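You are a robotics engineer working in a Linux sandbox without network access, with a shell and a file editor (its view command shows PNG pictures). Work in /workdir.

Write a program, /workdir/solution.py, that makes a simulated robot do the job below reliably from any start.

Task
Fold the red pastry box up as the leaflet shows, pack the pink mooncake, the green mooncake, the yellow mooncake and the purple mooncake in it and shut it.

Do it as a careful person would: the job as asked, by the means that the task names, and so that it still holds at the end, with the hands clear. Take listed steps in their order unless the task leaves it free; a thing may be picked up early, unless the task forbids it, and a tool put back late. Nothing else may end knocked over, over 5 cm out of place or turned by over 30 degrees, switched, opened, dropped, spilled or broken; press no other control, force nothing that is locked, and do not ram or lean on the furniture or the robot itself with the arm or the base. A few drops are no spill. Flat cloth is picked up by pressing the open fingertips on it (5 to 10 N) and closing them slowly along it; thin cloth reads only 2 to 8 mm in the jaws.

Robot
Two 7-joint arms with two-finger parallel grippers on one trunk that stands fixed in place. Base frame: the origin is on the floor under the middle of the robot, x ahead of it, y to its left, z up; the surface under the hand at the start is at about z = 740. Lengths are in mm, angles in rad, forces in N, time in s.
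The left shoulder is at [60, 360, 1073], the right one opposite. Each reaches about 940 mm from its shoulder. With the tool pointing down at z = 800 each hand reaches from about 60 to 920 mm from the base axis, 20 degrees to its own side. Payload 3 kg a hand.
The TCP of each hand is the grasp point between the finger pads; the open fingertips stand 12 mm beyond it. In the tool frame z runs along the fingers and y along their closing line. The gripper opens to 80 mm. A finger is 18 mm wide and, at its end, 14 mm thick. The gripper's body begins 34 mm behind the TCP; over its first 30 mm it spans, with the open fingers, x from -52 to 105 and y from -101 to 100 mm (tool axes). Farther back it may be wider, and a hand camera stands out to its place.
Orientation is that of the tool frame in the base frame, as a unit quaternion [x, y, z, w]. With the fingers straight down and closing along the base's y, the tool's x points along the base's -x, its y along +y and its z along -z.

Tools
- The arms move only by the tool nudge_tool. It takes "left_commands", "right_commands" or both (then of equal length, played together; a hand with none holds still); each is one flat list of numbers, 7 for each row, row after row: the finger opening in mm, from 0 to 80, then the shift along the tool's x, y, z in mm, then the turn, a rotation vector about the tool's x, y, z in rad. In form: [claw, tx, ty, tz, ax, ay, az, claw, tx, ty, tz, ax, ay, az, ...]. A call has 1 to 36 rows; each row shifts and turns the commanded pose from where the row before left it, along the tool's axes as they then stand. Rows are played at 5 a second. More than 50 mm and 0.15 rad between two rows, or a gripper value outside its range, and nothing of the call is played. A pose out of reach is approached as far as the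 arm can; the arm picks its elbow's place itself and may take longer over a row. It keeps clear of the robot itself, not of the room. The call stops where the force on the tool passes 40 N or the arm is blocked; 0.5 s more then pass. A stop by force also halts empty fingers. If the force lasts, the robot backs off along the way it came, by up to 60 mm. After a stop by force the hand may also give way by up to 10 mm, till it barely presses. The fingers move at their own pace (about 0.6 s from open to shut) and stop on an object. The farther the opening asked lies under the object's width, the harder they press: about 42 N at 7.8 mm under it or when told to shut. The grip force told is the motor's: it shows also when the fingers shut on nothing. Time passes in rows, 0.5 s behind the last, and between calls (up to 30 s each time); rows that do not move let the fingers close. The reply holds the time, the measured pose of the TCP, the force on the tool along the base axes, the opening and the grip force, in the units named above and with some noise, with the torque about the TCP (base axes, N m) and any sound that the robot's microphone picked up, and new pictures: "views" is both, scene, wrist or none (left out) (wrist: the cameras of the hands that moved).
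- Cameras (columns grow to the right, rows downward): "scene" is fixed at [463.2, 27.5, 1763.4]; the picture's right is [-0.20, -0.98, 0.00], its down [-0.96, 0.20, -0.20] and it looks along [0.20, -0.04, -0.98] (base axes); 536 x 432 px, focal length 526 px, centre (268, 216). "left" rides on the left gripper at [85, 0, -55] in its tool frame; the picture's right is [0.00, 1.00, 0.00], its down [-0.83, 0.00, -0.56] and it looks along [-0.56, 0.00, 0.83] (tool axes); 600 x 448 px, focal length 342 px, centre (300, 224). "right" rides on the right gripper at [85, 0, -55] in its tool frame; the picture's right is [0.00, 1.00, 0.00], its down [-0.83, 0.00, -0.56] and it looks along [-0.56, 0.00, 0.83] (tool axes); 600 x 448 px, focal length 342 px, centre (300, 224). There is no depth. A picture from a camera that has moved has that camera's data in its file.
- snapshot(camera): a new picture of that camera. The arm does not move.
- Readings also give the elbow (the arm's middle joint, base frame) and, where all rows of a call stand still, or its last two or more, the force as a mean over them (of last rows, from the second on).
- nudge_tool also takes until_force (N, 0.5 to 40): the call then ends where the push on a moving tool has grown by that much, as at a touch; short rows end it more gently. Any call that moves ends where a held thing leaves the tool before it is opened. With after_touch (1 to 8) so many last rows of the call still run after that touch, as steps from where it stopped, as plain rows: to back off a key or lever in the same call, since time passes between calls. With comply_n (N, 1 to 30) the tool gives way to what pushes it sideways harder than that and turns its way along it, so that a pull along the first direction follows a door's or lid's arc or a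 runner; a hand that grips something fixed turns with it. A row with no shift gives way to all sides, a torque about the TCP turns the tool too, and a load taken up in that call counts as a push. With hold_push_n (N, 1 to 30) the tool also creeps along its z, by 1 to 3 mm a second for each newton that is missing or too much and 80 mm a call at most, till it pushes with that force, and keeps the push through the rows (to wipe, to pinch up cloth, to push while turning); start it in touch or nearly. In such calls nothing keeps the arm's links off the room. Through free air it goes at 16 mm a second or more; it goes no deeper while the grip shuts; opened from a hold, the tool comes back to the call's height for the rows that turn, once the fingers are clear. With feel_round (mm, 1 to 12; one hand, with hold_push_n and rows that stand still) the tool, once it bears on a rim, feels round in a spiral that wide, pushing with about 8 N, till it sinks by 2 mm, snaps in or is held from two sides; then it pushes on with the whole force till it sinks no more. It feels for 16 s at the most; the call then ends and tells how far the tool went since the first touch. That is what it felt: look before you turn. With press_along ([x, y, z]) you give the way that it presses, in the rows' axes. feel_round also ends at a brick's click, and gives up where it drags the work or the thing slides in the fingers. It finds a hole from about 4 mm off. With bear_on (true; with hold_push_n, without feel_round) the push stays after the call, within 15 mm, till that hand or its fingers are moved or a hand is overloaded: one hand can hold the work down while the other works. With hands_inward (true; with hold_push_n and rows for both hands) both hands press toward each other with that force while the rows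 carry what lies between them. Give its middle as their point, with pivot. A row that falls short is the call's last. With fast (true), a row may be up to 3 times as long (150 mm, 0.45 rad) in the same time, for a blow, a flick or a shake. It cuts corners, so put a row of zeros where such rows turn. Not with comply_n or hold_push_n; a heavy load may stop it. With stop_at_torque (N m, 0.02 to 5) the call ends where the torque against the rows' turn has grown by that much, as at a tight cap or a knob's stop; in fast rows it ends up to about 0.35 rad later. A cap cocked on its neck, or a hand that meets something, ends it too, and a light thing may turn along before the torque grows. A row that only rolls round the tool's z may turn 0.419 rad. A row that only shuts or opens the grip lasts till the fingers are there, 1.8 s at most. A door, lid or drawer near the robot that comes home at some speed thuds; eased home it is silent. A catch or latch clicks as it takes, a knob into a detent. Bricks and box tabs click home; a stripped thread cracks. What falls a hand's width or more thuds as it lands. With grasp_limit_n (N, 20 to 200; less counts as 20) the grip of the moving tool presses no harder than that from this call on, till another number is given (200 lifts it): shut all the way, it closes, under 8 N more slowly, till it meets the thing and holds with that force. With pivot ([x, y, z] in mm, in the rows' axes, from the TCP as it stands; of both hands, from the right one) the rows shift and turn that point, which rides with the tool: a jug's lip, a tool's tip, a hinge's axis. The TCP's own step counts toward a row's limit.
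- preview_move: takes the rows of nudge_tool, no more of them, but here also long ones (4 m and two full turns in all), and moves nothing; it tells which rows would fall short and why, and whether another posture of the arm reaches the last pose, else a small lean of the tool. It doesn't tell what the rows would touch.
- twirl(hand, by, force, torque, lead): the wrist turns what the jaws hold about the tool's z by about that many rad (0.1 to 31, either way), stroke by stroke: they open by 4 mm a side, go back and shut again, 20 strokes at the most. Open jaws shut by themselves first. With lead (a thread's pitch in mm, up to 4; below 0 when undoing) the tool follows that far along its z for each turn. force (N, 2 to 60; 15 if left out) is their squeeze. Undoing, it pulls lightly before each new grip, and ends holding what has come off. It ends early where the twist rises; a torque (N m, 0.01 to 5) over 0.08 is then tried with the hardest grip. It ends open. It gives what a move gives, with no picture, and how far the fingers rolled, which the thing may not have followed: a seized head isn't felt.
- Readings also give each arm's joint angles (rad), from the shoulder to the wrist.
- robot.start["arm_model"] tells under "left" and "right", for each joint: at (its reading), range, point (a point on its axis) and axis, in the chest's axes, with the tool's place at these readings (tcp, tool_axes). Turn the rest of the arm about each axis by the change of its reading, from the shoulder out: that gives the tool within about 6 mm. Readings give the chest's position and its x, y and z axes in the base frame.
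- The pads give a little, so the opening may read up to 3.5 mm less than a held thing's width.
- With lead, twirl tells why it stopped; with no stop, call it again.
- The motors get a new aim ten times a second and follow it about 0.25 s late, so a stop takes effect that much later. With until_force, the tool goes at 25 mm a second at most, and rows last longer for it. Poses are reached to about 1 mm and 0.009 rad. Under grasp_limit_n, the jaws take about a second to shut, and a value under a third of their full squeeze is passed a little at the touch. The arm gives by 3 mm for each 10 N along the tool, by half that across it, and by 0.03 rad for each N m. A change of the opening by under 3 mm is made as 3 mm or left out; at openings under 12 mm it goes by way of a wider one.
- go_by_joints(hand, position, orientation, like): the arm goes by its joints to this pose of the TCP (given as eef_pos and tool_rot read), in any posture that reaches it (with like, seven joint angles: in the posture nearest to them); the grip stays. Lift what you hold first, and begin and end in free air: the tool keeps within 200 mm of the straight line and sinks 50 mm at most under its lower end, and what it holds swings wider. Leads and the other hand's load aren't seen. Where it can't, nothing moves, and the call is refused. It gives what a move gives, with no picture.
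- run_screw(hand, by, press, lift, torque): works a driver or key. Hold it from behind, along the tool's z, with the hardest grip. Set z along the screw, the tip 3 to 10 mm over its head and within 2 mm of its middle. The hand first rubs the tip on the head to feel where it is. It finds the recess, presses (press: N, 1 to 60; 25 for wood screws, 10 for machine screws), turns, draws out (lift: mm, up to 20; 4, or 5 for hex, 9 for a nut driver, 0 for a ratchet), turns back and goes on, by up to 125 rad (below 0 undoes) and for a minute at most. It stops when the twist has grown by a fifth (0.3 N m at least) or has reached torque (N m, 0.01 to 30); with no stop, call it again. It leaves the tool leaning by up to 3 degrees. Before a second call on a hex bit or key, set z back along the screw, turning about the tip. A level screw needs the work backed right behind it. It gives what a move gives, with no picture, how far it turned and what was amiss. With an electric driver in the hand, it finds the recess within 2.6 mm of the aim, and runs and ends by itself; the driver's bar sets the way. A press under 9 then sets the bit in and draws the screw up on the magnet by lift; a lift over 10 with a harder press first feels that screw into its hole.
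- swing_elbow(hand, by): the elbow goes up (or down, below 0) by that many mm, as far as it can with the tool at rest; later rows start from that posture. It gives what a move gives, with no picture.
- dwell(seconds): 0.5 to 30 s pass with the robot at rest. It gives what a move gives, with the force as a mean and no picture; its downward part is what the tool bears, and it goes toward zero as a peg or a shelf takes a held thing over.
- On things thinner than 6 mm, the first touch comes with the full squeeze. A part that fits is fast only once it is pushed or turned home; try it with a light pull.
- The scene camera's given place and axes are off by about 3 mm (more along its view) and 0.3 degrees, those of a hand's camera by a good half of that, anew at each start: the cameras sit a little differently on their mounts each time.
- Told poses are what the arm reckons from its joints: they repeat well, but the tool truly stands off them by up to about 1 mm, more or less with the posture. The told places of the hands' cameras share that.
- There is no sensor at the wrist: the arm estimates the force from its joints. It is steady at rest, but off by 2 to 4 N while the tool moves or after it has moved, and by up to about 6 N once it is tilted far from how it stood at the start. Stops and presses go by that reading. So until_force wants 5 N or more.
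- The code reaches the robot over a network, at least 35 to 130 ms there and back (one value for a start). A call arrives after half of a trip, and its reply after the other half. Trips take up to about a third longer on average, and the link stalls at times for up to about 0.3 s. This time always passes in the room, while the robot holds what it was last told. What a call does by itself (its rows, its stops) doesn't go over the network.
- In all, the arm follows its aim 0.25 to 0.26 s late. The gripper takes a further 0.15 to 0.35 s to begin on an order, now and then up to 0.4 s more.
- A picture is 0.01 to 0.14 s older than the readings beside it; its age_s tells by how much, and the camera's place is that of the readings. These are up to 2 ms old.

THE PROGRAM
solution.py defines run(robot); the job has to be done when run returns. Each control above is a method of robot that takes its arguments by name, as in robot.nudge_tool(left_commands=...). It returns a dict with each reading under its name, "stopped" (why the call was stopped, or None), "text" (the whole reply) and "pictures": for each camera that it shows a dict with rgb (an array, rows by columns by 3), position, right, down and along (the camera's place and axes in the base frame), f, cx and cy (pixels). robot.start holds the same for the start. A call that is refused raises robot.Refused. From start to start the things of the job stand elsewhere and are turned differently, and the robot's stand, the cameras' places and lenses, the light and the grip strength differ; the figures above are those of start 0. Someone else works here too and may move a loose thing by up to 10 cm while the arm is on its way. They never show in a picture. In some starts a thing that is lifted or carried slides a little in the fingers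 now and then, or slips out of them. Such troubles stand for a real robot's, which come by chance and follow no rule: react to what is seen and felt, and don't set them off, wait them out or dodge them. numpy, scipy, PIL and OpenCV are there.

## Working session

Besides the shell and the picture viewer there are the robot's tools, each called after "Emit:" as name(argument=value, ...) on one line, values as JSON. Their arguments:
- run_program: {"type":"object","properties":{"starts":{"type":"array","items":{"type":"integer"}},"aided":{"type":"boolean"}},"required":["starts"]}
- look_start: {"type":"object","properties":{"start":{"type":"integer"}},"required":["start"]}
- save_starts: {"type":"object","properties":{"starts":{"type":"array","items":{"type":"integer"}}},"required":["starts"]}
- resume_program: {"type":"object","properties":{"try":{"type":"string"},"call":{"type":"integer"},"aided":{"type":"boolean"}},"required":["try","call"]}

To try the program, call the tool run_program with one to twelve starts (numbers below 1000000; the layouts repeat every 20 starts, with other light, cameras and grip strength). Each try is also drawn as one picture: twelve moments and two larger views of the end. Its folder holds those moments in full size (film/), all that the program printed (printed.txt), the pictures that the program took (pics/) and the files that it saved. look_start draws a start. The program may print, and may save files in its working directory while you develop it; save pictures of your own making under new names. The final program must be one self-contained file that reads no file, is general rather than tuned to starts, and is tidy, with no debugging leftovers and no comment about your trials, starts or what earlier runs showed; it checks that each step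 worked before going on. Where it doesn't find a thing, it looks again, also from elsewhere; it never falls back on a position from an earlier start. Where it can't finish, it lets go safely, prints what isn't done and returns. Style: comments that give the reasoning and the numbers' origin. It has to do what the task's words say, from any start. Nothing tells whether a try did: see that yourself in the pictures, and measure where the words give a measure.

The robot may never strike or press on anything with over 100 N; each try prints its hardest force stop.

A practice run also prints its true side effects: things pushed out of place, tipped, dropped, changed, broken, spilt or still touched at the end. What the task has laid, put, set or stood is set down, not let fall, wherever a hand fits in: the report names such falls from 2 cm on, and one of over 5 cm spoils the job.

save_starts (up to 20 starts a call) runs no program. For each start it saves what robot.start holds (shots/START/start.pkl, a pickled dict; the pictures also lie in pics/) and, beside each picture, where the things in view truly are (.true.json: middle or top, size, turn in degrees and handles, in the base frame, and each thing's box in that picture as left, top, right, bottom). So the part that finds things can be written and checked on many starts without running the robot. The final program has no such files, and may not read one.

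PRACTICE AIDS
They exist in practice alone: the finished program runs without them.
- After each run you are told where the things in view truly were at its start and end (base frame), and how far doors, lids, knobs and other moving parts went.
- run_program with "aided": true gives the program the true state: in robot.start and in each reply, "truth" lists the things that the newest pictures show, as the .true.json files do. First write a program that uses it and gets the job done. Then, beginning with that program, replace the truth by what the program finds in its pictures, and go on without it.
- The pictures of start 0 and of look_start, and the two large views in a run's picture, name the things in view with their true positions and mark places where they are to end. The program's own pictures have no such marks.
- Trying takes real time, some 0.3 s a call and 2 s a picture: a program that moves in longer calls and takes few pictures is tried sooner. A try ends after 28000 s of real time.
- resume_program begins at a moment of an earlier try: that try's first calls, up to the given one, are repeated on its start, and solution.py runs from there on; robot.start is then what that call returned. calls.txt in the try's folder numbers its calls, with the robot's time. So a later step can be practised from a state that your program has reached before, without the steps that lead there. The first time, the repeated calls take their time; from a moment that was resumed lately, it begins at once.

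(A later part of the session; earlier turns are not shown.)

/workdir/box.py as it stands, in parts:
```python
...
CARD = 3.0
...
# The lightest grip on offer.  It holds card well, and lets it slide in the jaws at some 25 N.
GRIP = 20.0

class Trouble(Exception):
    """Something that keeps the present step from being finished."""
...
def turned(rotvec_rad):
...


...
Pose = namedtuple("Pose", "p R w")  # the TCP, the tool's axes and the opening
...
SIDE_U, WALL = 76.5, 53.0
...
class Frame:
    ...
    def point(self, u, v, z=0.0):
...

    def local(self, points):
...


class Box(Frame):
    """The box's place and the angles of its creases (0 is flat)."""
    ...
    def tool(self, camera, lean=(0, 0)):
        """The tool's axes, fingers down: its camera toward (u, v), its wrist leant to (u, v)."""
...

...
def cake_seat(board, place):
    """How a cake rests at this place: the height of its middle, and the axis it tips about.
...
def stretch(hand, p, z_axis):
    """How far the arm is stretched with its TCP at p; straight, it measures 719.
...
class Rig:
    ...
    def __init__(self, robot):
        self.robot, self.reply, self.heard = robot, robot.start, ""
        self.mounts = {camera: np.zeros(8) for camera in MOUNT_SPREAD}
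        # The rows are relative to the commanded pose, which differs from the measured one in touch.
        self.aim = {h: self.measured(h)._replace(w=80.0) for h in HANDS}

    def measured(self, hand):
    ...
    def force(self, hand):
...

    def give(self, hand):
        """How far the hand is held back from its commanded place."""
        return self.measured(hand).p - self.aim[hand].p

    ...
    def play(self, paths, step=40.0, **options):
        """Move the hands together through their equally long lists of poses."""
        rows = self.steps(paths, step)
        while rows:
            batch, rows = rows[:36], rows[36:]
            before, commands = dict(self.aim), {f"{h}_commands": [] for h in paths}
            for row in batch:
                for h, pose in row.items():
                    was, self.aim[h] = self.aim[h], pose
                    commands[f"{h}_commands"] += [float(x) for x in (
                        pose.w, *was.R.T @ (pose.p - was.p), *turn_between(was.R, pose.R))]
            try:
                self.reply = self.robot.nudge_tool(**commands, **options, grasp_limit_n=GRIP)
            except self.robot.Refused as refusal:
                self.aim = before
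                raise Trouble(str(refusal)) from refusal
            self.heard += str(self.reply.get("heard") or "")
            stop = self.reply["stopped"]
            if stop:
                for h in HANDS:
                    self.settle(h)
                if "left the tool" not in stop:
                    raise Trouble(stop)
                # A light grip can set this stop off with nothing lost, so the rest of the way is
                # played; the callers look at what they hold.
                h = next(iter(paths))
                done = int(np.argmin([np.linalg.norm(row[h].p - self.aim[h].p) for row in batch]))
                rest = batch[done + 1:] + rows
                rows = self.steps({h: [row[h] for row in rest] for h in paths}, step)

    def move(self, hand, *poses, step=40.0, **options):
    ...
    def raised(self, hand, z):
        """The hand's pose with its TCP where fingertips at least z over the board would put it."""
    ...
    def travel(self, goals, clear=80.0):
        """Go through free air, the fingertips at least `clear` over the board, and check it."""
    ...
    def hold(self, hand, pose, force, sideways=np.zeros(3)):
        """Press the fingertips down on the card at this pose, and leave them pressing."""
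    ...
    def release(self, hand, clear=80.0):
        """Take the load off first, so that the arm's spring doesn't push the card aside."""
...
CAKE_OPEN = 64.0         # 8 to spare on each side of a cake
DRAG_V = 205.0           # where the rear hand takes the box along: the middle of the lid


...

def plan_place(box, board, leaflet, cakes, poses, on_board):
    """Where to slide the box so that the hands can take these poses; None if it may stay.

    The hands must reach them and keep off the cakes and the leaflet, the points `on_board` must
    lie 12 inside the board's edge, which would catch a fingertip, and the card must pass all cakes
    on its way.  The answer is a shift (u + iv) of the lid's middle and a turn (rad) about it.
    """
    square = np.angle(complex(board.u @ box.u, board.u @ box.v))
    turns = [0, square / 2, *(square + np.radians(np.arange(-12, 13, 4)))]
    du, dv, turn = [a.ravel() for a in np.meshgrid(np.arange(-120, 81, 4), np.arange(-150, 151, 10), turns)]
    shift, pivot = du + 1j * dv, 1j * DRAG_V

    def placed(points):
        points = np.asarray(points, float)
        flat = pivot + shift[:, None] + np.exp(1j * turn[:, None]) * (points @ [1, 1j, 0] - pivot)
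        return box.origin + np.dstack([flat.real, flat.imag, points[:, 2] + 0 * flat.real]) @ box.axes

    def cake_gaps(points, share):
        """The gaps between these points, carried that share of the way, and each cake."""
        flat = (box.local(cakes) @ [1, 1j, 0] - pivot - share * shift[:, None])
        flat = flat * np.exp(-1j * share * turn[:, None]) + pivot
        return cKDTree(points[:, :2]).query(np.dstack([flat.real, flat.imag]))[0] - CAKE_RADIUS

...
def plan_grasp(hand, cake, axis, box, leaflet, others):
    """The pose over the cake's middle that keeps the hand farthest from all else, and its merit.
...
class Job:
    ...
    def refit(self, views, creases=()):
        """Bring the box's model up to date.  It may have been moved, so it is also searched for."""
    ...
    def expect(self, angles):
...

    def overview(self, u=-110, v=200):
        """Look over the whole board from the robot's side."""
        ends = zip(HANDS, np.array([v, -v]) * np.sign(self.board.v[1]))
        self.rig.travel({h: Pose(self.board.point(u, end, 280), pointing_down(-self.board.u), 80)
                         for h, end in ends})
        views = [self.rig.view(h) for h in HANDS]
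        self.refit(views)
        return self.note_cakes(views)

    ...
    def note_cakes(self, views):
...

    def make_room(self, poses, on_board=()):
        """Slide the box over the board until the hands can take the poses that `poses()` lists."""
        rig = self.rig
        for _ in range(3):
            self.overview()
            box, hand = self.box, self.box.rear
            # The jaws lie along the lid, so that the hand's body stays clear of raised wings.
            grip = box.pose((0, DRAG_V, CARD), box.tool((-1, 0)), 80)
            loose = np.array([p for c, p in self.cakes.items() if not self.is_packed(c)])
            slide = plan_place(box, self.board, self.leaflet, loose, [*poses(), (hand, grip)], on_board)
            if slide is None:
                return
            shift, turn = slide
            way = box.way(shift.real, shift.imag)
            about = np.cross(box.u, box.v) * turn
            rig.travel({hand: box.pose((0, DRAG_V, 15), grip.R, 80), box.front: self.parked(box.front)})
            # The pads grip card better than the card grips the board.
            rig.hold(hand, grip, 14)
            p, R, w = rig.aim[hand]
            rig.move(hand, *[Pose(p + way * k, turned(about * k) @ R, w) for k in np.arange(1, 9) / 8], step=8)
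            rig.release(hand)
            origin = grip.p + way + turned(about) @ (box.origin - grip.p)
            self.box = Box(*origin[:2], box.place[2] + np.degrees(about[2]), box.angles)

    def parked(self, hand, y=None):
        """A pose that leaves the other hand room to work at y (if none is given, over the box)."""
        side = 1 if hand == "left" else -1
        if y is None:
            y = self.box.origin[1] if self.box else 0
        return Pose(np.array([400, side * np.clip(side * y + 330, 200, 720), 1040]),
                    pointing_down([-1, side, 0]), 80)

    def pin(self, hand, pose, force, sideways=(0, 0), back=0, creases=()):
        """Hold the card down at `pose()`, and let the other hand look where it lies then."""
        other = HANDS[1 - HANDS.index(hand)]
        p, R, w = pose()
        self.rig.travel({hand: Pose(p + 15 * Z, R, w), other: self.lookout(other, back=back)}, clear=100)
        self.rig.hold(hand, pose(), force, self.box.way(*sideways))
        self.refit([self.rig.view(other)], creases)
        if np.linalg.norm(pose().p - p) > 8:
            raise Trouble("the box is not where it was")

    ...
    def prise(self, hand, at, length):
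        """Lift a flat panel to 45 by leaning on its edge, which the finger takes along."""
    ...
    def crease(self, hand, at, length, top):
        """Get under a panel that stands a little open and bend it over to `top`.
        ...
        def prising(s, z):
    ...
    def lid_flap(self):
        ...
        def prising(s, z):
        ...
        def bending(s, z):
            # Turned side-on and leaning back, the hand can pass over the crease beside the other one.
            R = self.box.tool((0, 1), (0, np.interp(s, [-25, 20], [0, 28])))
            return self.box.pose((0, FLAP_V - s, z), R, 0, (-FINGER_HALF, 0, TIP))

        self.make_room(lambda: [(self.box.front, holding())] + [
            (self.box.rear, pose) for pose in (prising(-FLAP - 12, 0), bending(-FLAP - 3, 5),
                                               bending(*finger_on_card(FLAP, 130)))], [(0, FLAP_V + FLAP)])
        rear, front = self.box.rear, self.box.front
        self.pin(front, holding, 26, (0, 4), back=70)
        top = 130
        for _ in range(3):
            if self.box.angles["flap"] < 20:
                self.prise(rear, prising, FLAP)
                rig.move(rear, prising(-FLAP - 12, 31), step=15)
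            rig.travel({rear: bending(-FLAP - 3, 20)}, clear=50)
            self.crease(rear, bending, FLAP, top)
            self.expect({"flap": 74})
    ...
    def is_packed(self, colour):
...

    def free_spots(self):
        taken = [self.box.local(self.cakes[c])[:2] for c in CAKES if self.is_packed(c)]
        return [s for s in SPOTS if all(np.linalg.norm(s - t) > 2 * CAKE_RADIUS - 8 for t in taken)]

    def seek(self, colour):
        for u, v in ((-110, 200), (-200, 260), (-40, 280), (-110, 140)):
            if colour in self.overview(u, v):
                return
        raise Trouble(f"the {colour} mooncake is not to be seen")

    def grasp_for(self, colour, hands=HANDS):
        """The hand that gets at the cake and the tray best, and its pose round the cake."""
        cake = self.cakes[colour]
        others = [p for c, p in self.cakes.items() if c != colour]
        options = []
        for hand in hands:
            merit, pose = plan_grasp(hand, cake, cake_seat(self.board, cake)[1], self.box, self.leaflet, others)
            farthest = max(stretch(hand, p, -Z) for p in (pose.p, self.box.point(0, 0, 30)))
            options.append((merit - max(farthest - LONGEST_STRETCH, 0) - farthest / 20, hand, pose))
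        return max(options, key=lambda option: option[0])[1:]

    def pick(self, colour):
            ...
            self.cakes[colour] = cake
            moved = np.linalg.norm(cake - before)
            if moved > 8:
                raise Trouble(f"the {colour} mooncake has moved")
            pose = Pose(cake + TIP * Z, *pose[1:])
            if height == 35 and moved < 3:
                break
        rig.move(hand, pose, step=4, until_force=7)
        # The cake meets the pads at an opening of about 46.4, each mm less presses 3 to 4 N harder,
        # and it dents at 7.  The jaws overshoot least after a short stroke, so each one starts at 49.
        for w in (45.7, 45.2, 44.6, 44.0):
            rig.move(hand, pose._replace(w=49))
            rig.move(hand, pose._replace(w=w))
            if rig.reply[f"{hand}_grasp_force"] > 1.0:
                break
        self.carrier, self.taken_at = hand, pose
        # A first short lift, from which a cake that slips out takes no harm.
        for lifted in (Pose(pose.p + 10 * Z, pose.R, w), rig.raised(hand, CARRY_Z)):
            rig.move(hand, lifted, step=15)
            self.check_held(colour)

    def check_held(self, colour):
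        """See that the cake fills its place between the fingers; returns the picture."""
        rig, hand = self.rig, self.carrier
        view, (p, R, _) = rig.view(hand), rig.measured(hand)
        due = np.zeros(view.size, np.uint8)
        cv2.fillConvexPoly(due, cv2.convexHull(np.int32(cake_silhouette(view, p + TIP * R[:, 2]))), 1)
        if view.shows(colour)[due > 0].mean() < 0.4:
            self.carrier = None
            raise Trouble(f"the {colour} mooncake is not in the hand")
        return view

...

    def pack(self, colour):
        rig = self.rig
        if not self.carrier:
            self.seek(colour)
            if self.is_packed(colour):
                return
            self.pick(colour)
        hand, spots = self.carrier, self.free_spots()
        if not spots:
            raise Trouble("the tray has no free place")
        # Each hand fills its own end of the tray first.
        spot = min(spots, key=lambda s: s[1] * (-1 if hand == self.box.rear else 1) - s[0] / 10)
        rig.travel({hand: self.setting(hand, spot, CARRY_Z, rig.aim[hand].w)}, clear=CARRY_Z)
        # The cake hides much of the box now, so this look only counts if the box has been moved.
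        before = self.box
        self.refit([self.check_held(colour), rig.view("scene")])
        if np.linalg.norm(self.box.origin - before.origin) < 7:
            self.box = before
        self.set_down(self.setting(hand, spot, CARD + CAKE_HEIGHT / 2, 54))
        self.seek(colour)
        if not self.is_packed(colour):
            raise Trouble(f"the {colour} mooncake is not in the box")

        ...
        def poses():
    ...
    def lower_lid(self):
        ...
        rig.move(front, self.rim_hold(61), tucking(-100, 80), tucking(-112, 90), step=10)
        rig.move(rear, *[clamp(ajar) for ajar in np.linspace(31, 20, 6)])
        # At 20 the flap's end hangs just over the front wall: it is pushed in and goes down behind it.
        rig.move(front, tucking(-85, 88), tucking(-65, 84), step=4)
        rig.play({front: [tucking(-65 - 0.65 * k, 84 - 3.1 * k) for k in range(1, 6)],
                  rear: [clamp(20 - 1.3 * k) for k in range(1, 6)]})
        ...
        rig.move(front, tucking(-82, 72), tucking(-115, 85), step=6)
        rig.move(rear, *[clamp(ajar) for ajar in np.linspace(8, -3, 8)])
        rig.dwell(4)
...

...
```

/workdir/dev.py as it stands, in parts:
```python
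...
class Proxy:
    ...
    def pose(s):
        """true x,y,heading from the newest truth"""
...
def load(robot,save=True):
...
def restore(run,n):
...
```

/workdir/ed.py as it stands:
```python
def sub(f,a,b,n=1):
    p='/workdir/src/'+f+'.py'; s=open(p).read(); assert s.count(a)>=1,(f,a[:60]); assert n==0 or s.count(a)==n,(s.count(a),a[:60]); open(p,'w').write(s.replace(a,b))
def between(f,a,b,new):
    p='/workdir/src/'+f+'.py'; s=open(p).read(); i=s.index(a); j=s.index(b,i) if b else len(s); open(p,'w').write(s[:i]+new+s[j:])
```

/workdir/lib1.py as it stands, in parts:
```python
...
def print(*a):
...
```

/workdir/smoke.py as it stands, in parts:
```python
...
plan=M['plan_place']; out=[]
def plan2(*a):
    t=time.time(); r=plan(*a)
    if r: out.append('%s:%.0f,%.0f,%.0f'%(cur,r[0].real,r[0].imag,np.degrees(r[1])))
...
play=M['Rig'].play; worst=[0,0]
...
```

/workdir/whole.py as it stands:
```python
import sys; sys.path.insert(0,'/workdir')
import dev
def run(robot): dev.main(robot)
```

```bash
cd /workdir && F=5 ./st 071_start4 11 32 | cut -c1-140;  F=5 ./st 071_start4 14 50| cut -c1-150
```

```text
/workdir/runs/071_start4
287 travel<pick:614 t600 l e0,0,0 F2,1,0 | 
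289 travel<pick:614 t602 l e0,0,0 F1,1,0 | 
291 pick<pack:1252 t605 l e1,0,0 F1,2,1 | 
292 pick<pack:1256 t606 l e1,0,0 F1,1,1 | 
293 pick<pack:1257 t607 l e1,0,0 F1,1,1 w46.2/1.5 | 
294 pick<pack:1263 t608 l e0,-1,-1 F1,2,-1 | pi=586,375,766,t13
296 pick<pack:1263 t610 l e1,0,0 F2,1,-1 w46.2/0.8 | pi=586,376,823,t13
298 travel<pack:614 t613 l e0,-1,0 F2,1,0 | pi=588,281,760,t0
PRINT packing the pink mooncake: the pink mooncake is not in the hand
300 let_go:1432 t614 l e1,0,0 F2,1,0 | 
301 let_go:1433 t616 l e0,0,0 F1,0,-1 | 
302 let_go:1432 t617 r e-1,0,0 F-1,1,-1 | 
303 let_go:1433 t618 r e-1,0,0 F-2,1,-1 | 
304 travel<overview:614 t621 l e0,0,0 F2,1,0 r e-1,0,0 F0,-1,0 | 
FIT moved 0.2 err 0.2,0.0,0.3 
307 travel<pick:614 t625 r e-1,0,0 F-1,-4,0 | 
308 travel<pick:614 t628 l e1,0,0 F1,1,0 | 
310 travel<pick:614 t630 l e0,-1,0 F0,1,0 | 
312 pick<pack:1252 t633 l e0,0,0 F2,1,0 | 
313 pick<pack:1256 t634 l e0,0,0 F2,1,0 | 
314 pick<pack:1257 t636 l e0,0,0 F2,1,0 w46.4/1.0 | 
315 pick<pack:1256 t637 l e0,0,0 F2,1,0 | 
316 pick<pack:1257 t638 l e0,0,0 F2,1,0 w46.2/1.7 | 
317 pick<pack:1263 t639 l e0,0,-1 F2,1,-1 w46.2/2.1 | pi=588,281,770,t0
319 pick<pack:1263 t640 l e0,-1,0 F2,0,0 w46.2/2.2 | pi=588,281,824,t0
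321 travel<pack:614 t643 l e1,-1,0 F1,1,-1 w46.2/1.6 | pi=603,136,825,t0
FIT moved 2.7 err -2.4,0.5,0.6 
324 set_down<pack:1281 t645 l e1,0,0 F1,0,0 w46.2/1.9 | pi=603,138,770,t0
325 set_down<pack:1282 t647 l e1,0,1 F2,1,2 w46.4/1.6 | pi=603,137,763,t0
326 set_down<pack:1283 t648 l e1,0,-1 F2,1,0 | 
327 set_down<pack:1285 t650 l e0,0,0 F1,0,-1 | 
328 travel<overview:614 t653 l e0,-1,1 F2,0,0 r e0,0,0 F-1,-2,0 | 
/workdir/runs/071_start4
385 travel<pick:614 t734 r e-1,1,-1 F1,1,2 | 
387 travel<pick:614 t736 r e0,0,0 F2,-2,2 | 
389 pick<pack:1252 t738 r e-1,1,1 F1,0,2 | 
390 pick<pack:1256 t739 r e-1,1,0 F1,0,2 | 
391 pick<pack:1257 t741 r e-1,1,0 F1,0,2 w42.8/13.7 | 
392 pick<pack:1263 t741 r e-2,1,1 F1,1,0 | 
394 pick<pack:1263 t743 r e-2,0,0 F0,-1,-1 | 
PRINT packing the purple mooncake: the purple mooncake is not in the hand
396 let_go:1432 t745 l e1,0,0 F0,0,0 | 
397 let_go:1433 t745 l e1,0,0 F0,0,0 | 
398 let_go:1432 t747 r e-1,1,1 F0,-2,-2 | 
399 let_go:1433 t748 r e-2,1,0 F0,-1,0 | 
400 travel<overview:614 t752 l e0,0,-2 F1,1,0 r e-2,1,0 F0,-2,-1 | 
FIT moved 0.3 err 0.1,0.3,0.3 
403 travel<pick:614 t757 l e1,0,1 F1,0,0 | 
404 travel<pick:614 t760 r e-1,1,-1 F-1,0,-2 | 
406 travel<pick:614 t762 r e-1,1,0 F0,-2,0 | 
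408 pick<pack:1252 t765 r e-1,0,0 F1,-2,0 | 
409 pick<pack:1256 t766 r e0,0,0 F1,-2,0 | 
410 pick<pack:1257 t768 r e0,0,0 F1,-2,0 w43.3/14.8 | 
411 pick<pack:1263 t769 r e0,0,0 F0,-2,-2 w46.0/0.7 | 
413 pick<pack:1263 t771 r e-1,0,0 F0,-3,-2 | 
PRINT packing the purple mooncake: the purple mooncake is not in the hand
415 let_go:1432 t772 l e0,0,0 F1,0,-1 | 
416 let_go:1433 t773 l e0,0,0 F1,0,-1 | 
417 let_go:1432 t774 r e-1,0,0 F0,-3,-3 | 
418 let_go:1433 t776 r e-1,0,0 F1,-2,-3 | 
419 travel<overview:614 t779 l e1,0,0 F1,1,0 r e-1,1,-1 F3,-2,0 | 
FIT moved 0.2 err -0.0,0.3,0.3 
422 travel<pick:614 t784 l e3,1,0 F0,1,1 | 
423 travel<pick:614 t788 r e-1,0,-1 F0,-3,-1 | 
425 travel<pick:614 t790 r e0,0,1 F1,-2,0 | 
427 pick<pack:1252 t793 r e-1,0,0 F1,-2,1 | 
428 pick<pack:1256 t794 r e-1,0,0 F2,-2,1 | 
429 pick<pack:1257 t795 r e-1,0,0 F2,-2,1 w46.2/0.8 | 
430 pick<pack:1256 t797 r e-1,0,0 F2,-2,1 | 
431 pick<pack:1257 t798 r e-1,0,0 F2,-2,1 w45.6/1.4 | 
432 pick<pack:1263 t799 r e-1,0,-1 F2,-1,0 w45.6/0.8 | pu=735,-361,770,t0
434 pick<pack:1263 t800 r e-1,0,0 F2,-2,-2 w45.6/1.4 | pu=734,-361,824,t0
436 travel<pack:614 t805 r e-1,1,1 F2,-1,-2 w45.6/1.4 | pu=548,85,825,t0
FIT moved 0.5 err 0.3,0.6,0.1 
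439 set_down<pack:1281 t808 r e0,0,0 F-1,-2,0 w45.6/0.9 | pu=548,84,773,t1
440 set_down<pack:1282 t809 r e-1,0,0 F-2,-2,1 w45.8/1.4 | pu=548,84,763,t0
441 set_down<pack:1283 t810 r e-1,0,0 F-2,-2,2 | 
442 set_down<pack:1285 t812 r e-1,0,0 F0,-1,-2 | 
443 travel<overview:614 t816 l e0,-1,1 F1,0,1 r e-1,0,0 F3,-1,-1 | 
FIT moved 0.3 err 0.2,0.2,0.3 
```

```bash
cd /workdir && for d in runs/070_* runs/071_*; do echo $d; grep -E "STEP 1[1-4]|pick<pack:12(5[0-9]|6[0-9]) " $d/log.txt | sed -E 's/^STEP.*/\n  /; s/^[0-9]+ pick<pack:[0-9]+ t[0-9]+ . e[^ ]+ F[^ ]+//; s/\|.*//' | tr -d '\n' | sed 's/   */  /g'; echo; done; grep -E "PLAN|FIT|STEP|box=" runs/071_start0/log.txt | grep -A22 "not where\|STEP 7" | tail -0; grep -E "PLAN [-0-9]|make_room<.*box=" runs/07[01]*/log.txt | sed -E 's/.*(start[0-9]+).log.txt:/\1 /; s/[0-9]+ make_room<.*\|//' | cut -c1-60
```

```text
runs/070_start5
  w43.2/16.0 stopped in row 1 (left hand)=the held thing left the tool; the commanded pose is now the measured one STOP stopped in row 1 (left hand): the held thing left the tool; the commanded pose is now the measured o  w43.2/15.6  w43.2/16.5  w45.6/1.2  w45.6/1.3  w45.6/1.4  w43.4/16.6  w43.0/15.9  w43.0/15.8  w46.3/1.0  w46.1/2.4  w46.1/1.8  w46.1/1.9 
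runs/070_start9
  w44.8/5.7  w44.8/5.5  w44.8/6.1  w45.8/2.8 stopped in row 1 (right hand)=the held thing left the tool; the commanded pose is now the measured one STOP stopped in row 1 (right hand): the held thing left the tool; the commanded pose is now the measured  w45.8/2.6  w45.8/2.9  w46.0/0.6  w45.6/2.0  w45.6/1.4  w45.6/2.1  w44.8/5.7  w44.8/5.4  w44.8/5.5 
runs/071_start0
  w44.5/5.7  w44.5/5.9  w44.5/5.1  w44.8/5.5  w44.8/4.9  w44.8/5.0  w51.5/0.0  w46.0/1.6  w46.0/1.9  w46.0/2.2  w44.8/1.3  w44.8/1.1 
runs/071_start1
  w45.1/4.5  w45.1/4.6  w45.1/4.1  w44.4/4.1  w44.4/3.4  w44.4/3.7  w45.1/4.0  w45.1/4.5  w45.1/4.9  w45.8/0.6  w45.5/1.5  w45.5/1.6  w45.5/1.6 
runs/071_start2
  w46.2/0.8  w45.9/1.8  w45.9/1.8  w45.9/1.3  w43.2/14.3 stopped in row 1 (right hand)=the held thing left the tool; the commanded pose is now the measured one STOP stopped in row 1 (right hand): the held thing left the tool; the commanded pose is now the measured  w43.2/15.1  w43.2/14.5  w46.2/1.7  w46.2/1.5  w46.2/2.0  w42.9/15.3 stopped in row 1 (right hand)=the held thing left the tool; the commanded pose is now the measured one STOP stopped in row 1 (right hand): the held thing left the tool; the commanded pose is now the measured  w42.9/15.2  w42.9/15.5 
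runs/071_start4
  w46.2/1.5  w46.2/0.8  w46.4/1.0  w46.2/1.7  w46.2/2.1  w46.2/2.2  w43.0/13.8  w43.0/13.7  w43.0/14.0  w43.3/14.6 stopped in row 1 (left hand)=the held thing left the tool; the commanded pose is now the measured one STOP stopped in row 1 (left hand): the held thing left the tool; the commanded pose is now the measured o  w43.3/14.6  w43.3/15.0  w42.8/13.7  w43.3/14.8  w46.0/0.7  w46.2/0.8  w45.6/1.4  w45.6/0.8  w45.6/1.4 
start5 PLAN -4,-10,0deg lack 1.401390660613579 [14]
start5  box=564,81,750,177,t0
start5 PLAN -12,0,-2deg lack 5.904005678721433 [7]
start5  box=557,82,750,178,t0
start5 PLAN 0,10,-3deg lack 2.662777956367556 [30]
start5  box=548,74,750,180,t0
start9 PLAN -12,0,-1deg lack 5.12934812132044 [8]
start9  box=556,201,750,180,t0
start9 PLAN -8,-40,0deg lack 25.893383331064683 [14]
start9  box=549,224,750,180,t0
start9 PLAN 0,-20,-0deg lack 5.6437350801444985 [14]
start9  box=550,240,750,180,t0
start9 PLAN -32,10,-9deg lack 42.74161851233612 [12 16]
start9  box=522,230,750,181,t0
start9 PLAN -40,10,1deg lack 12.64247094655741 [16]
start9  box=496,219,750,179,t0
start0 PLAN -20,-10,0deg lack 22.763353091215723 [7 8]
start0  box=625,-48,750,345,t0
start0 PLAN 0,0,18deg lack 27.039896121203004 [15]
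start0  box=632,-49,750,346,t0
start0 PLAN 0,0,16deg lack 26.541959347001878 [15]
start0  box=641,-51,750,349,t0
start0 PLAN 0,0,13deg lack 17.091750866099225 [15]
start0  box=647,-52,750,351,t0
start0 PLAN 0,0,11deg lack 8.77482466914665 [15]
start0  box=649,-53,750,352,t0
start0 PLAN 0,0,10deg lack 5.884524181552791 [15]
start0  box=652,-54,750,353,t0
start0 PLAN 0,0,9deg lack 3.307583458431264 [15]
start0  box=655,-54,750,353,t0
start0 PLAN -100,-80,7deg lack 173.505948919079 [4 7 8 9]
start0  box=603,-107,750,3,t0
start0 PLAN -20,-10,-1deg lack 16.008346533097324 [7]
start0  box=586,-116,750,3,t0
start1 PLAN -12,10,-1deg lack 8.216283288221348 [8]
start1  box=593,185,750,180,t0
start1 PLAN -12,10,-1deg lack 8.646918364596445 [10]
start1  box=584,175,750,180,t0
start1 PLAN 0,-30,-1deg lack 22.937044895038213 [14]
start1  box=584,197,750,180,t0
start1 PLAN 0,-10,-0deg lack 1.5820224978755633 [14]
start1  box=587,204,750,180,t0
start1 PLAN 0,10,-13deg lack 35.33047718312207 [16]
start1  box=580,193,750,183,t0
start1 PLAN -8,0,-8deg lack 21.43520967330153 [16]
start1  box=576,192,750,183,t0
start1 PLAN -8,0,-8deg lack 18.715576276928914 [16]
start1  box=571,191,750,184,t0
start2 PLAN -12,-10,-0deg lack 6.320131205833408 [8]
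start2  box=506,67,750,179,t0
start4 PLAN -24,0,-1deg lack 16.335522488891048 [8]
start4  box=593,69,750,179,t0
start4 PLAN -28,-50,-4deg lack 51.58181291193043 [ 7 14]
start4  box=589,98,750,177,t0
start4 PLAN -4,-20,-4deg lack 18.050039693122855 [ 7 14]
start4  box=580,113,750,179,t0
```

```bash
cd /workdir && cat > solution.py <<'E'
import sys; sys.path.insert(0,'/workdir')
import dev,numpy as np
def run(robot):
    M,P=dev.load(robot,False); job=M['Job'](P); dev.restore('071_start0',183)(M,P,job); rig=job.rig; Z=M['Z']; Pose=M['Pose']; turned=M['turned']
    for N,deg,way,cam,v,step in ((14,10,0,(-1,0),205,8),(26,10,0,(-1,0),205,8),(26,-10,0,(0,1),205,8),(7,10,0,(-1,0),205,8),(14,-10,0,(-1,0),150,8),(26,10,0,(-1,0),150,8),(14,-10,-30,(-1,0),205,8),(14,10,30,(-1,0),205,8)):
        job.overview(); box=job.box; hand=box.rear
        grip=box.pose((0,v,3),box.tool(cam),80); about=Z*np.radians(deg)
        rig.travel({hand: box.pose((0,v,15),grip.R,80), box.front: job.parked(box.front)})
        rig.hold(hand,grip,N); p,R,w=rig.aim[hand]; m0=rig.reply[hand+'_moment']
        rig.move(hand,*[Pose(p+box.v*way*k,turned(about*k)@R,w) for k in np.arange(1,9)/8],step=8)
        m1=rig.reply[hand+'_moment']; F=rig.force(hand); rig.release(hand); job.overview()
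        print(N,deg,way,cam,v,'turned %.1f'%M['wrapped'](job.box.place[2]-box.place[2]),'slid',box.local(job.box.point(0,v))-[0,v,0],m0,m1,F)
E
```

```text
(no output)
```

Emit:
resume_program(try="071_start0", call=183, aided=true)

```text
start 0: the program ran to its end; ended at 537 s after 104 calls; force stops 0; side effects: none; picture: runs/072_start0/film.png
truly, at the start (base frame, mm): red pastry box middle [637.0, -46.0, 750.0], turned -17.0 degrees; pink mooncake middle [537.0, 374.0, 760.0], turned -48.0 degrees; red pastry box inside top [637.0, -44.0, 752.0], turned -17.0 degrees; green mooncake middle [658.0, -292.0, 760.0], turned 19.0 degrees; yellow mooncake middle [760.0, 357.0, 760.0], turned -165.0 degrees; purple mooncake middle [766.0, -270.0, 760.0], turned 64.0 degrees; red pastry box inner wall middle [588.0, -206.0, 750.0], turned to 0.0 degrees (shut 90.0, open 0.0); red pastry box wall top middle [597.0, -178.0, 750.0], turned to -0.0 degrees (shut 90.0, open 0.0); red pastry box front wall middle [605.0, -149.0, 750.0], turned to -0.0 degrees (shut 90.0, open 0.0); red pastry box left lid wing middle [610.0, 187.0, 750.0], turned to 0.0 degrees (shut 90.0, open 0.0); red pastry box right front ear middle [704.0, -178.0, 750.0], turned to -0.0 degrees (shut 90.0, open 0.0); red pastry box lid flap middle [726.0, 251.0, 750.0], turned to 0.0 degrees (shut 90.0, open 0.0); red pastry box left front ear middle [507.0, -119.0, 750.0], turned to -0.0 degrees (shut 90.0, open 0.0); red pastry box lid middle [698.0, 157.0, 750.0], turned to 0.0 degrees (shut 90.0, open 0.0); red pastry box left back ear middle [569.0, 87.0, 750.0], turned to 0.0 degrees (shut 90.0, open 0.0); red pastry box right side middle [736.0, -75.0, 750.0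], turned to -0.0 degrees (shut 90.0, open 0.0)
truly, at the end (base frame, mm): red pastry box middle [631.0, -45.0, 750.0], turned -15.0 degrees; pink mooncake middle [538.0, 374.0, 760.0], turned -48.0 degrees; red pastry box inside top [631.0, -44.0, 752.0], turned -15.0 degrees; green mooncake middle [658.0, -292.0, 760.0], turned 19.0 degrees; yellow mooncake middle [760.0, 357.0, 760.0], turned -165.0 degrees; purple mooncake middle [766.0, -270.0, 760.0], turned 64.0 degrees; red pastry box wall top middle [610.0, -121.0, 804.0], turned to 89.1 degrees (shut 90.0, open 0.0); red pastry box front wall middle [609.0, -124.0, 777.0], turned to 89.5 degrees (shut 90.0, open 0.0); red pastry box inner wall middle [611.0, -117.0, 777.0], turned to 90.2 degrees (shut 90.0, open 0.0); red pastry box left lid wing middle [599.0, 186.0, 751.0], turned to 0.1 degrees (shut 90.0, open 0.0); red pastry box left side middle [557.0, -25.0, 777.0], turned to 90.1 degrees (shut 90.0, open 0.0); red pastry box left back ear middle [606.0, 41.0, 777.0], turned to 93.2 degrees (shut 90.0, open 0.0); red pastry box lid middle [687.0, 158.0, 750.0], turned to 0.0 degrees (shut 90.0, open 0.0); red pastry box right side middle [704.0, -66.0, 777.0], turned to 90.4 degrees (shut 90.0, open 0.0); red pastry box lid flap middle [713.0, 253.0, 751.0], turned to 0.0 degrees (shut 90.0, open 0.0); red pastry box back wall middle [660.0, 59.0, 750.0], turned to -0.0 degrees (shut 90.0, open 0.0)
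truly, parts that move: red pastry box inner wall turns from 90 (shut) to 0 (open) degrees: 0 at the start, 0 to 109.6 on the way, 90.2 at the end; red pastry box wall top turns from 90 (shut) to 0 (open) degrees: -0 at the start, -0.1 to 97.9 on the way, 89.1 at the end; red pastry box front wall turns from 90 (shut) to 0 (open) degrees: -0 at the start, -0 to 90.6 on the way, 89.5 at the end; red pastry box left lid wing turns from 90 (shut) to 0 (open) degrees: 0 at the start, 0 to 0.1 on the way, 0.1 at the end; red pastry box right front ear turns from 90 (shut) to 0 (open) degrees: -0 at the start, -11.8 to 144.5 on the way, 89.6 at the end; red pastry box lid flap turns from 90 (shut) to 0 (open) degrees: 0 at the start, 0 to 0 on the way, 0 at the end; red pastry box left front ear turns from 90 (shut) to 0 (open) degrees: -0 at the start, -43.2 to 146.4 on the way, 89.6 at the end; red pastry box lid turns from 90 (shut) to 0 (open) degrees: 0 at the start, 0 to 1.5 on the way, 0 at the end
14 10 0 (-1, 0) 205 turned 1.3 slid [ 0.4 -0.3  0. ] [0.38, 0.1, 0.15] [0.08, -0.13, -0.3] [-2.1  2.2 12.6]
26 10 0 (-1, 0) 205 turned 0.2 slid [-0.3 -0.1  0. ] [-0.27, 0.18, 0.1] [-0.04, -0.07, -0.61] [-0.8  2.7 19.1]
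26 -10 0 (0, 1) 205 turned -1.6 slid [1.2 2.2 0. ] [0.15, 0.15, 0.02] [0.28, 0.33, 0.74] [-1.4 -5.6 20. ]
7 10 0 (-1, 0) 205 turned 1.1 slid [-1.4  0.2  0. ] [0.24, -0.07, 0.11] [0.15, -0.29, -0.16] [-1.5  0.8  5.5]
14 -10 0 (-1, 0) 150 turned -1.9 slid [2.1 0.  0. ] [0.05, 0.01, -0.01] [-0.1, 0.15, 0.28] [-3.6  2.7 16.7]
26 10 0 (-1, 0) 150 turned 1.2 slid [-0.5  0.1  0. ] [0.26, -0.17, 0.05] [0.04, -0.13, -0.74] [-0.6  2.7 20.7]
14 -10 -30 (-1, 0) 205 turned -5.3 slid [  1.2 -19.3   0. ] [0.05, 0.0, -0.02] [0.04, -0.18, 0.21] [ 0.4  4.6 10.3]
14 10 30 (-1, 0) 205 turned 5.1 slid [ 1.1 20.6  0. ] [0.14, -0.12, 0.13] [0.03, -0.16, -0.2] [-3.3 -2.2 11.9]
```

```bash
cd /workdir && python3 - <<'E'
from ed import *
between('e_job','    def make_room(self','    def parked(self','''    def make_room(self, poses, on_board=()):
        """Slide the box over the board until the hands can take the poses that `poses()` lists."""
        rig = self.rig
        self.overview()
        for _ in range(4):
            box = self.box
            # A standing wall makes a sure handle.  The flat blank only follows pressing fingertips
            # by friction: some two thirds of the way, and not round a turn.
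            flat = box.angles["near wall"] < 75
            if flat:
                hand, other, grip = box.rear, box.front, box.pose((0, 205, CARD), box.tool((-1, 0)), 80)
            else:
                hand, other, grip = box.front, box.rear, box.pose((-SIDE_U, 0, 30), box.tool((0, -1)), 24)
            loose = np.array([p for c, p in self.cakes.items() if not self.is_packed(c)])
            slide = plan_place(box, self.board, self.leaflet, loose, [*poses(), (hand, grip)], on_board,
                               may_turn=not flat)
            if slide is None:
                return
            way, about = box.way(slide[0].real, slide[0].imag), np.cross(box.u, box.v) * slide[1]
            rig.travel({hand: Pose(grip.p + 12 * flat * Z, *grip[1:]), other: self.parked(other)})
            if flat:
                rig.hold(hand, grip, 14)
            else:
                rig.move(hand, grip._replace(w=0))
            p, R, w = rig.aim[hand]
            rig.move(hand, *[Pose(box.origin + way * k + turned(about * k) @ (p - box.origin), turned(about * k) @ R, w)
                             for k in np.linspace(0, 1.25 if flat else 1, 11)[1:]], step=8)
            rig.move(hand, rig.aim[hand]._replace(w=grip.w))
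            rig.release(hand)
            self.box = Box(*(box.origin + way)[:2], box.place[2] + np.degrees(about[2]), box.angles)
            self.overview()

''')
sub('d_plan','''DRAG_V = 205.0           # where the rear hand takes the box along: the middle of the lid
''','')
sub('d_plan','def plan_place(box, board, leaflet, cakes, poses, on_board):','def plan_place(box, board, leaflet, cakes, poses, on_board, may_turn):')
sub('d_plan','''The answer is a shift (u + iv) of the lid's middle and a turn (rad) about it.''','''The answer is a shift (u + iv) of the box's origin and a turn (rad) about it.''')
sub('d_plan','''    turns = [0, square / 2, *(square + np.radians(np.arange(-12, 13, 4)))]
''','''    turns = [0, square / 2, *(square + np.radians(np.arange(-12, 13, 4)))] if may_turn else [0]
''')
sub('d_plan','''    shift, pivot = du + 1j * dv, 1j * DRAG_V
''','''    shift = du + 1j * dv
''')
sub('d_plan','''        flat = pivot + shift[:, None] + np.exp(1j * turn[:, None]) * (points @ [1, 1j, 0] - pivot)''','''        flat = shift[:, None] + np.exp(1j * turn[:, None]) * (points @ [1, 1j, 0])''')
sub('d_plan','''        flat = (box.local(cakes) @ [1, 1j, 0] - pivot - share * shift[:, None])
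        flat = flat * np.exp(-1j * share * turn[:, None]) + pivot
''','''        flat = (box.local(cakes) @ [1, 1j, 0] - share * shift[:, None]) * np.exp(-1j * share * turn[:, None])
''')
sub('c_rig','grasp_limit_n=GRIP','grasp_limit_n=self.grip')
sub('c_rig','''        self.robot, self.reply, self.heard = robot, robot.start, ""
''','''        self.robot, self.reply, self.heard, self.grip = robot, robot.start, "", CARD_GRIP
''')
sub('a_model','GRIP = 20.0','CARD_GRIP = 20.0')
E
sed -i 's/def plan2(\*a):/def plan2(*a,**k):/; s/r=plan(\*a)/r=plan(*a,**k)/' dev.py smoke.py; ./mk
cat > solution.py <<'E'
import sys; sys.path.insert(0,'/workdir')
import dev,numpy as np
def run(robot):
    M,P=dev.load(robot,False); job=M['Job'](P); dev.restore('071_start0',183)(M,P,job); rig=job.rig; Z=M['Z']; Pose=M['Pose']; turned=M['turned']
    for slide in ((0j,.3),(-60-40j,-.1),(30+60j,0.05)):
        Q=[slide,None]; M['plan_place']=lambda *a,**k:Q.pop(0); box=job.box
        job.make_room(lambda:[]); print(slide,box.local(job.box.origin),M['wrapped'](job.box.place[2]-box.place[2]),P.T['lS']['now'])
    for grip in (20,200):
        rig.grip=grip
        for a,b in ((49,45.2),(48.2,45.2),(51.2,45.2)):
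            o=[]
            for i in range(10):
                rig.play({h:[rig.aim[h]._replace(w=a)] for h in M['HANDS']}); w0=[rig.measured(h).w for h in M['HANDS']]
                rig.play({h:[rig.aim[h]._replace(w=b)] for h in M['HANDS']}); w1=[rig.measured(h).w for h in M['HANDS']]
                o+=['%.1f>%.1f'%x for x in zip(w0,w1)]
            print(grip,a,b,*o)
E
```

```text
(no output)
```

Emit:
resume_program(try="071_start0", call=183, aided=true)

```text
start 0: the program ran to its end; ended at 609 s after 156 calls; force stops 0; side effects: none; picture: runs/073_start0/film.png
truly, at the start (base frame, mm): red pastry box middle [637.0, -46.0, 750.0], turned -17.0 degrees; pink mooncake middle [537.0, 374.0, 760.0], turned -48.0 degrees; red pastry box inside top [637.0, -44.0, 752.0], turned -17.0 degrees; green mooncake middle [658.0, -292.0, 760.0], turned 19.0 degrees; yellow mooncake middle [760.0, 357.0, 760.0], turned -165.0 degrees; purple mooncake middle [766.0, -270.0, 760.0], turned 64.0 degrees; red pastry box inner wall middle [588.0, -206.0, 750.0], turned to 0.0 degrees (shut 90.0, open 0.0); red pastry box wall top middle [597.0, -178.0, 750.0], turned to -0.0 degrees (shut 90.0, open 0.0); red pastry box front wall middle [605.0, -149.0, 750.0], turned to -0.0 degrees (shut 90.0, open 0.0); red pastry box left lid wing middle [610.0, 187.0, 750.0], turned to 0.0 degrees (shut 90.0, open 0.0); red pastry box right front ear middle [704.0, -178.0, 750.0], turned to -0.0 degrees (shut 90.0, open 0.0); red pastry box lid flap middle [726.0, 251.0, 750.0], turned to 0.0 degrees (shut 90.0, open 0.0); red pastry box left front ear middle [507.0, -119.0, 750.0], turned to -0.0 degrees (shut 90.0, open 0.0); red pastry box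 lid middle [698.0, 157.0, 750.0], turned to 0.0 degrees (shut 90.0, open 0.0); red pastry box left back ear middle [569.0, 87.0, 750.0], turned to 0.0 degrees (shut 90.0, open 0.0); red pastry box right side middle [736.0, -75.0, 750.0], turned to -0.0 degrees (shut 90.0, open 0.0)
truly, at the end (base frame, mm): red pastry box middle [597.0, -37.0, 751.0], turned -1.0 degrees; pink mooncake middle [538.0, 374.0, 760.0], turned -48.0 degrees; red pastry box inside top [597.0, -35.0, 752.0], turned -1.0 degrees; green mooncake middle [658.0, -292.0, 760.0], turned 19.0 degrees; yellow mooncake middle [760.0, 357.0, 760.0], turned -165.0 degrees; purple mooncake middle [766.0, -270.0, 760.0], turned 64.0 degrees; red pastry box wall top middle [596.0, -116.0, 804.0], turned to 89.1 degrees (shut 90.0, open 0.0); red pastry box front wall middle [596.0, -119.0, 777.0], turned to 89.5 degrees (shut 90.0, open 0.0); red pastry box inner wall middle [596.0, -112.0, 777.0], turned to 90.1 degrees (shut 90.0, open 0.0); red pastry box left lid wing middle [509.0, 179.0, 751.0], turned to 0.1 degrees (shut 90.0, open 0.0); red pastry box lid middle [601.0, 174.0, 750.0], turned to 0.0 degrees (shut 90.0, open 0.0); red pastry box lid flap middle [603.0, 272.0, 751.0], turned to 0.0 degrees (shut 90.0, open 0.0); red pastry box left back ear middle [551.0, 40.0, 777.0], turned to 93.3 degrees (shut 90.0, open 0.0); red pastry box left side middle [521.0, -36.0, 777.0], turned to 90.2 degrees (shut 90.0, open 0.0); red pastry box back wall middle [599.0, 71.0, 751.0], turned to -0.0 degrees (shut 90.0, open 0.0); red pastry box right back ear middle [646.0, 38.0, 777.0], turned to 93.5 degrees (shut 90.0, open 0.0)
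truly, parts that move: red pastry box inner wall turns from 90 (shut) to 0 (open) degrees: 0 at the start, 0 to 90.1 on the way, 90.1 at the end; red pastry box wall top turns from 90 (shut) to 0 (open) degrees: -0 at the start, -0 to 89.1 on the way, 89.1 at the end; red pastry box front wall turns from 90 (shut) to 0 (open) degrees: -0 at the start, -0 to 89.5 on the way, 89.5 at the end; red pastry box left lid wing turns from 90 (shut) to 0 (open) degrees: 0 at the start, 0 to 0.1 on the way, 0.1 at the end; red pastry box right front ear turns from 90 (shut) to 0 (open) degrees: -0 at the start, -0 to -0 on the way, -0 at the end; red pastry box lid flap turns from 90 (shut) to 0 (open) degrees: 0 at the start, 0 to 0 on the way, 0 at the end; red pastry box left front ear turns from 90 (shut) to 0 (open) degrees: -0 at the start, -0 to -0 on the way, -0 at the end; red pastry box lid turns from 90 (shut) to 0 (open) degrees: 0 at the start, 0 to 0.1 on the way, 0 at the end
(0j, 0.3) [-0.3 -0.7  0. ] 16.99483170297688 90.1
((-60-40j), -0.1) [-60.9 -39.3   0. ] -5.594015458345837 90.1
((30+60j), 0.05) [30.2 53.7  0. ] 3.1048422379396925 90.2
20 49 45.2 48.5>45.5 49.0>45.0 48.5>45.5 49.0>45.0 48.5>45.5 49.0>45.0 48.5>45.5 49.0>45.0 48.5>45.5 49.0>45.0 48.5>45.5 49.0>45.0 48.5>45.5 49.0>45.0 48.5>45.5 49.0>45.0 48.5>45.5 49.0>45.0 48.5>45.5 49.0>45.0
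20 48.2 45.2 48.5>45.5 48.0>45.0 48.5>45.5 48.0>45.0 48.5>45.5 48.0>45.0 48.5>45.5 48.0>45.0 48.5>45.5 48.0>45.0 48.5>45.5 48.0>45.0 48.5>45.5 48.0>45.0 48.5>45.5 48.0>45.0 48.5>45.5 48.0>45.0 48.5>45.5 48.0>45.0
20 51.2 45.2 51.5>45.2 51.0>47.0 51.2>44.2 51.0>47.0 51.2>44.2 51.0>47.0 51.2>44.2 51.0>47.0 51.2>44.2 51.0>47.0 51.2>44.2 51.0>44.8 51.2>45.0 50.8>46.8 51.0>47.0 50.8>46.8 51.0>47.0 50.8>46.8 51.0>47.0 50.8>46.8
200 49 45.2 50.0>45.0 49.8>44.8 49.0>45.0 48.8>44.8 49.0>45.0 48.8>44.8 49.0>45.0 48.8>44.8 49.0>45.0 48.8>44.8 49.0>45.0 48.8>44.8 49.0>45.0 48.8>44.8 49.0>45.0 48.8>44.8 49.0>45.0 48.8>44.8 49.0>45.0 48.8>44.8
200 48.2 45.2 48.0>45.0 47.8>44.8 48.0>45.0 47.8>44.8 48.0>45.0 47.8>44.8 48.0>45.0 47.8>44.8 48.0>45.0 47.8>44.8 48.0>45.0 47.8>44.8 48.0>45.0 47.8>44.8 48.0>45.0 47.8>44.8 48.0>45.0 47.8>44.8 48.0>45.0 47.8>44.8
200 51.2 45.2 51.0>45.0 50.8>44.8 51.0>45.0 50.8>44.8 51.0>45.0 50.8>44.8 51.0>45.0 50.8>44.8 51.0>45.0 50.8>44.8 51.0>45.0 50.8>44.8 51.0>45.0 50.8>44.8 51.0>45.0 50.8>44.8 51.0>45.0 50.8>44.8 51.0>45.0 50.8>44.8
```

```bash
cd /workdir && python3 - <<'E'
from ed import *
sub('e_job','''    def overview(self, u=-110, v=200):''','''    def overview(self, u=-110, v=200, creases=()):''')
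sub('e_job','''        self.refit(views)
        return self.note_cakes(views)''','''        self.refit(views, creases)
        return self.note_cakes(views)''')
between('e_job','''        self.pin(front, holding, 26, (0, 4), back=70)''',None,'''        for top in (130, 130, 140):
            self.pin(front, holding, 26, (0, 4), back=70)
            if self.box.angles["flap"] < 20:
                self.prise(rear, prising, FLAP)
                rig.move(rear, prising(-FLAP - 12, 31), step=15)
            rig.travel({rear: bending(-FLAP - 3, 20)}, clear=50)
            self.crease(rear, bending, FLAP, top)
            rig.release(front)
            self.expect({"flap": 74})
            self.overview(creases=["flap"])
            if self.box.angles["flap"] > 62:
                return
        raise Trouble("the flap does not stay up")

''')
between('f_pack','    def free_spots(self):','    def seek(self','''    def free_spots(self, colour):
        taken = [self.box.local(self.cakes[c])[:2] for c in CAKES if c != colour and self.is_packed(c)]
        return [s for s in SPOTS if all(np.linalg.norm(s - t) > 2 * CAKE_RADIUS - 8 for t in taken)]

''')
between('f_pack','    def grasp_for(self','        other = HANDS[1 - HANDS.index(hand)]\n        side = 1 if other','''    def grasp_for(self, colour):
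        """The hand that gets at the cake and the tray best, its pose round the cake, and its room."""
        cake = self.cakes[colour]
        axis, others = cake_seat(self.board, cake)[1], [p for c, p in self.cakes.items() if c != colour]
        options = []
        for hand in HANDS:
            room, pose = plan_grasp(hand, cake, axis, self.box, self.leaflet, others)
            farthest = max(stretch(hand, p, -Z) for p in (pose.p, self.box.point(0, 0, 30)))
            options.append((room - max(farthest - LONGEST_STRETCH, 0) - farthest / 20, hand, pose, room))
        return max(options, key=lambda option: option[0])[1:]

    def pick(self, colour, hand, pose):
        """Close in on the cake by sight, grip it lightly and lift it."""
        rig = self.rig
''')
between('f_pack','''        # The cake meets the pads''','    def check_held','''        # The cake meets the pads at an opening of about 46.4, each mm less presses 3 to 4 N harder,
        # and it dents at 7.  The jaws overshoot least after a short stroke, so each one starts at 49.
        for w in (45.6, 45.1, 44.6, 44.0, 43.4):
            rig.move(hand, pose._replace(w=49))
            rig.move(hand, pose._replace(w=w))
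            if rig.squeeze(hand) > 2:
                # A first short lift, from which a cake that slips out takes no harm.
                rig.move(hand, Pose(pose.p + 6 * Z, pose.R, w), step=2)
                if rig.squeeze(hand) > 1.4:
                    break
                rig.move(hand, pose._replace(w=w), step=3)
        else:
            rig.move(hand, pose)
            raise Trouble(f"the fingers get no hold on the {colour} mooncake")
        self.carrier, self.taken_at = hand, pose
        rig.move(hand, rig.raised(hand, CARRY_Z), step=15)
        self.check_held(colour)

''')
sub('f_pack','''            if self.is_packed(colour):
                return
            self.pick(colour)
        hand, spots = self.carrier, self.free_spots()''','''            hand, pose, room = self.grasp_for(colour)
            # One that has slipped into the tray is set down anew, if the fingers fit round it.
            if self.is_packed(colour) and room < 0:
                return
            self.pick(colour, hand, pose)
        hand, spots = self.carrier, self.free_spots(colour)''')
sub('f_pack','''    def pack(self, colour):
        rig = self.rig
''','''    def pack(self, colour):
        rig = self.rig
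        # Under a grip limit the jaws close in steps of 3, too coarse for a cake.
        rig.grip = NO_GRIP_LIMIT
''')
sub('f_pack','''        self.overview()
        self.pin(self.box.front, self.rim_hold, 22)
''','''        self.overview()
        for colour in CAKES:
            if not self.is_packed(colour):
                self.pack(colour)
        self.rig.grip = CARD_GRIP
        self.pin(self.box.front, self.rim_hold, 22)
''')
sub('a_model','CARD_GRIP = 20.0','CARD_GRIP, NO_GRIP_LIMIT = 20.0, 200.0')
sub('c_rig','''    def give(self, hand):''','''    def squeeze(self, hand):
        return self.reply[f"{hand}_grasp_force"]

    def give(self, hand):''')
sub('f_pack','''np.linspace(8, -3, 8)''','''np.linspace(8, -1.8, 8)''')
E
./mk; sed -i 's/^M\[.Rig.\].view=/M["Rig"].squeeze=lambda s,h:3; M["Rig"].view=/' smoke.py; cp whole.py solution.py; for n in 6 13 14 19 7 8; do timeout 550 python3 smoke.py $n 2>&1 | tail -1 & [ $((n%2)) = 1 ] && wait; done; wait
```

```text
13 279 7:0,0,-14
6 307 2:-68,-20,-8 2!699,65 5:-12,0,0 7:0,0,-12 8:0,-80,12 10:8,40,-12
14 295 1:20,0,0 7:0,0,-6 8:-16,-10,0 8!696,68
19 309 1:12,-10,0 2:-36,0,-24 2!698,80 7:-24,0,-8 8:-16,-80,8 10:0,-30,0
7 286 2:-12,0,0 8:-28,-10,0 8!698,68
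8 300 4:-12,10,0 6:-8,10,0 7:4,10,0 10:-8,10,0
```

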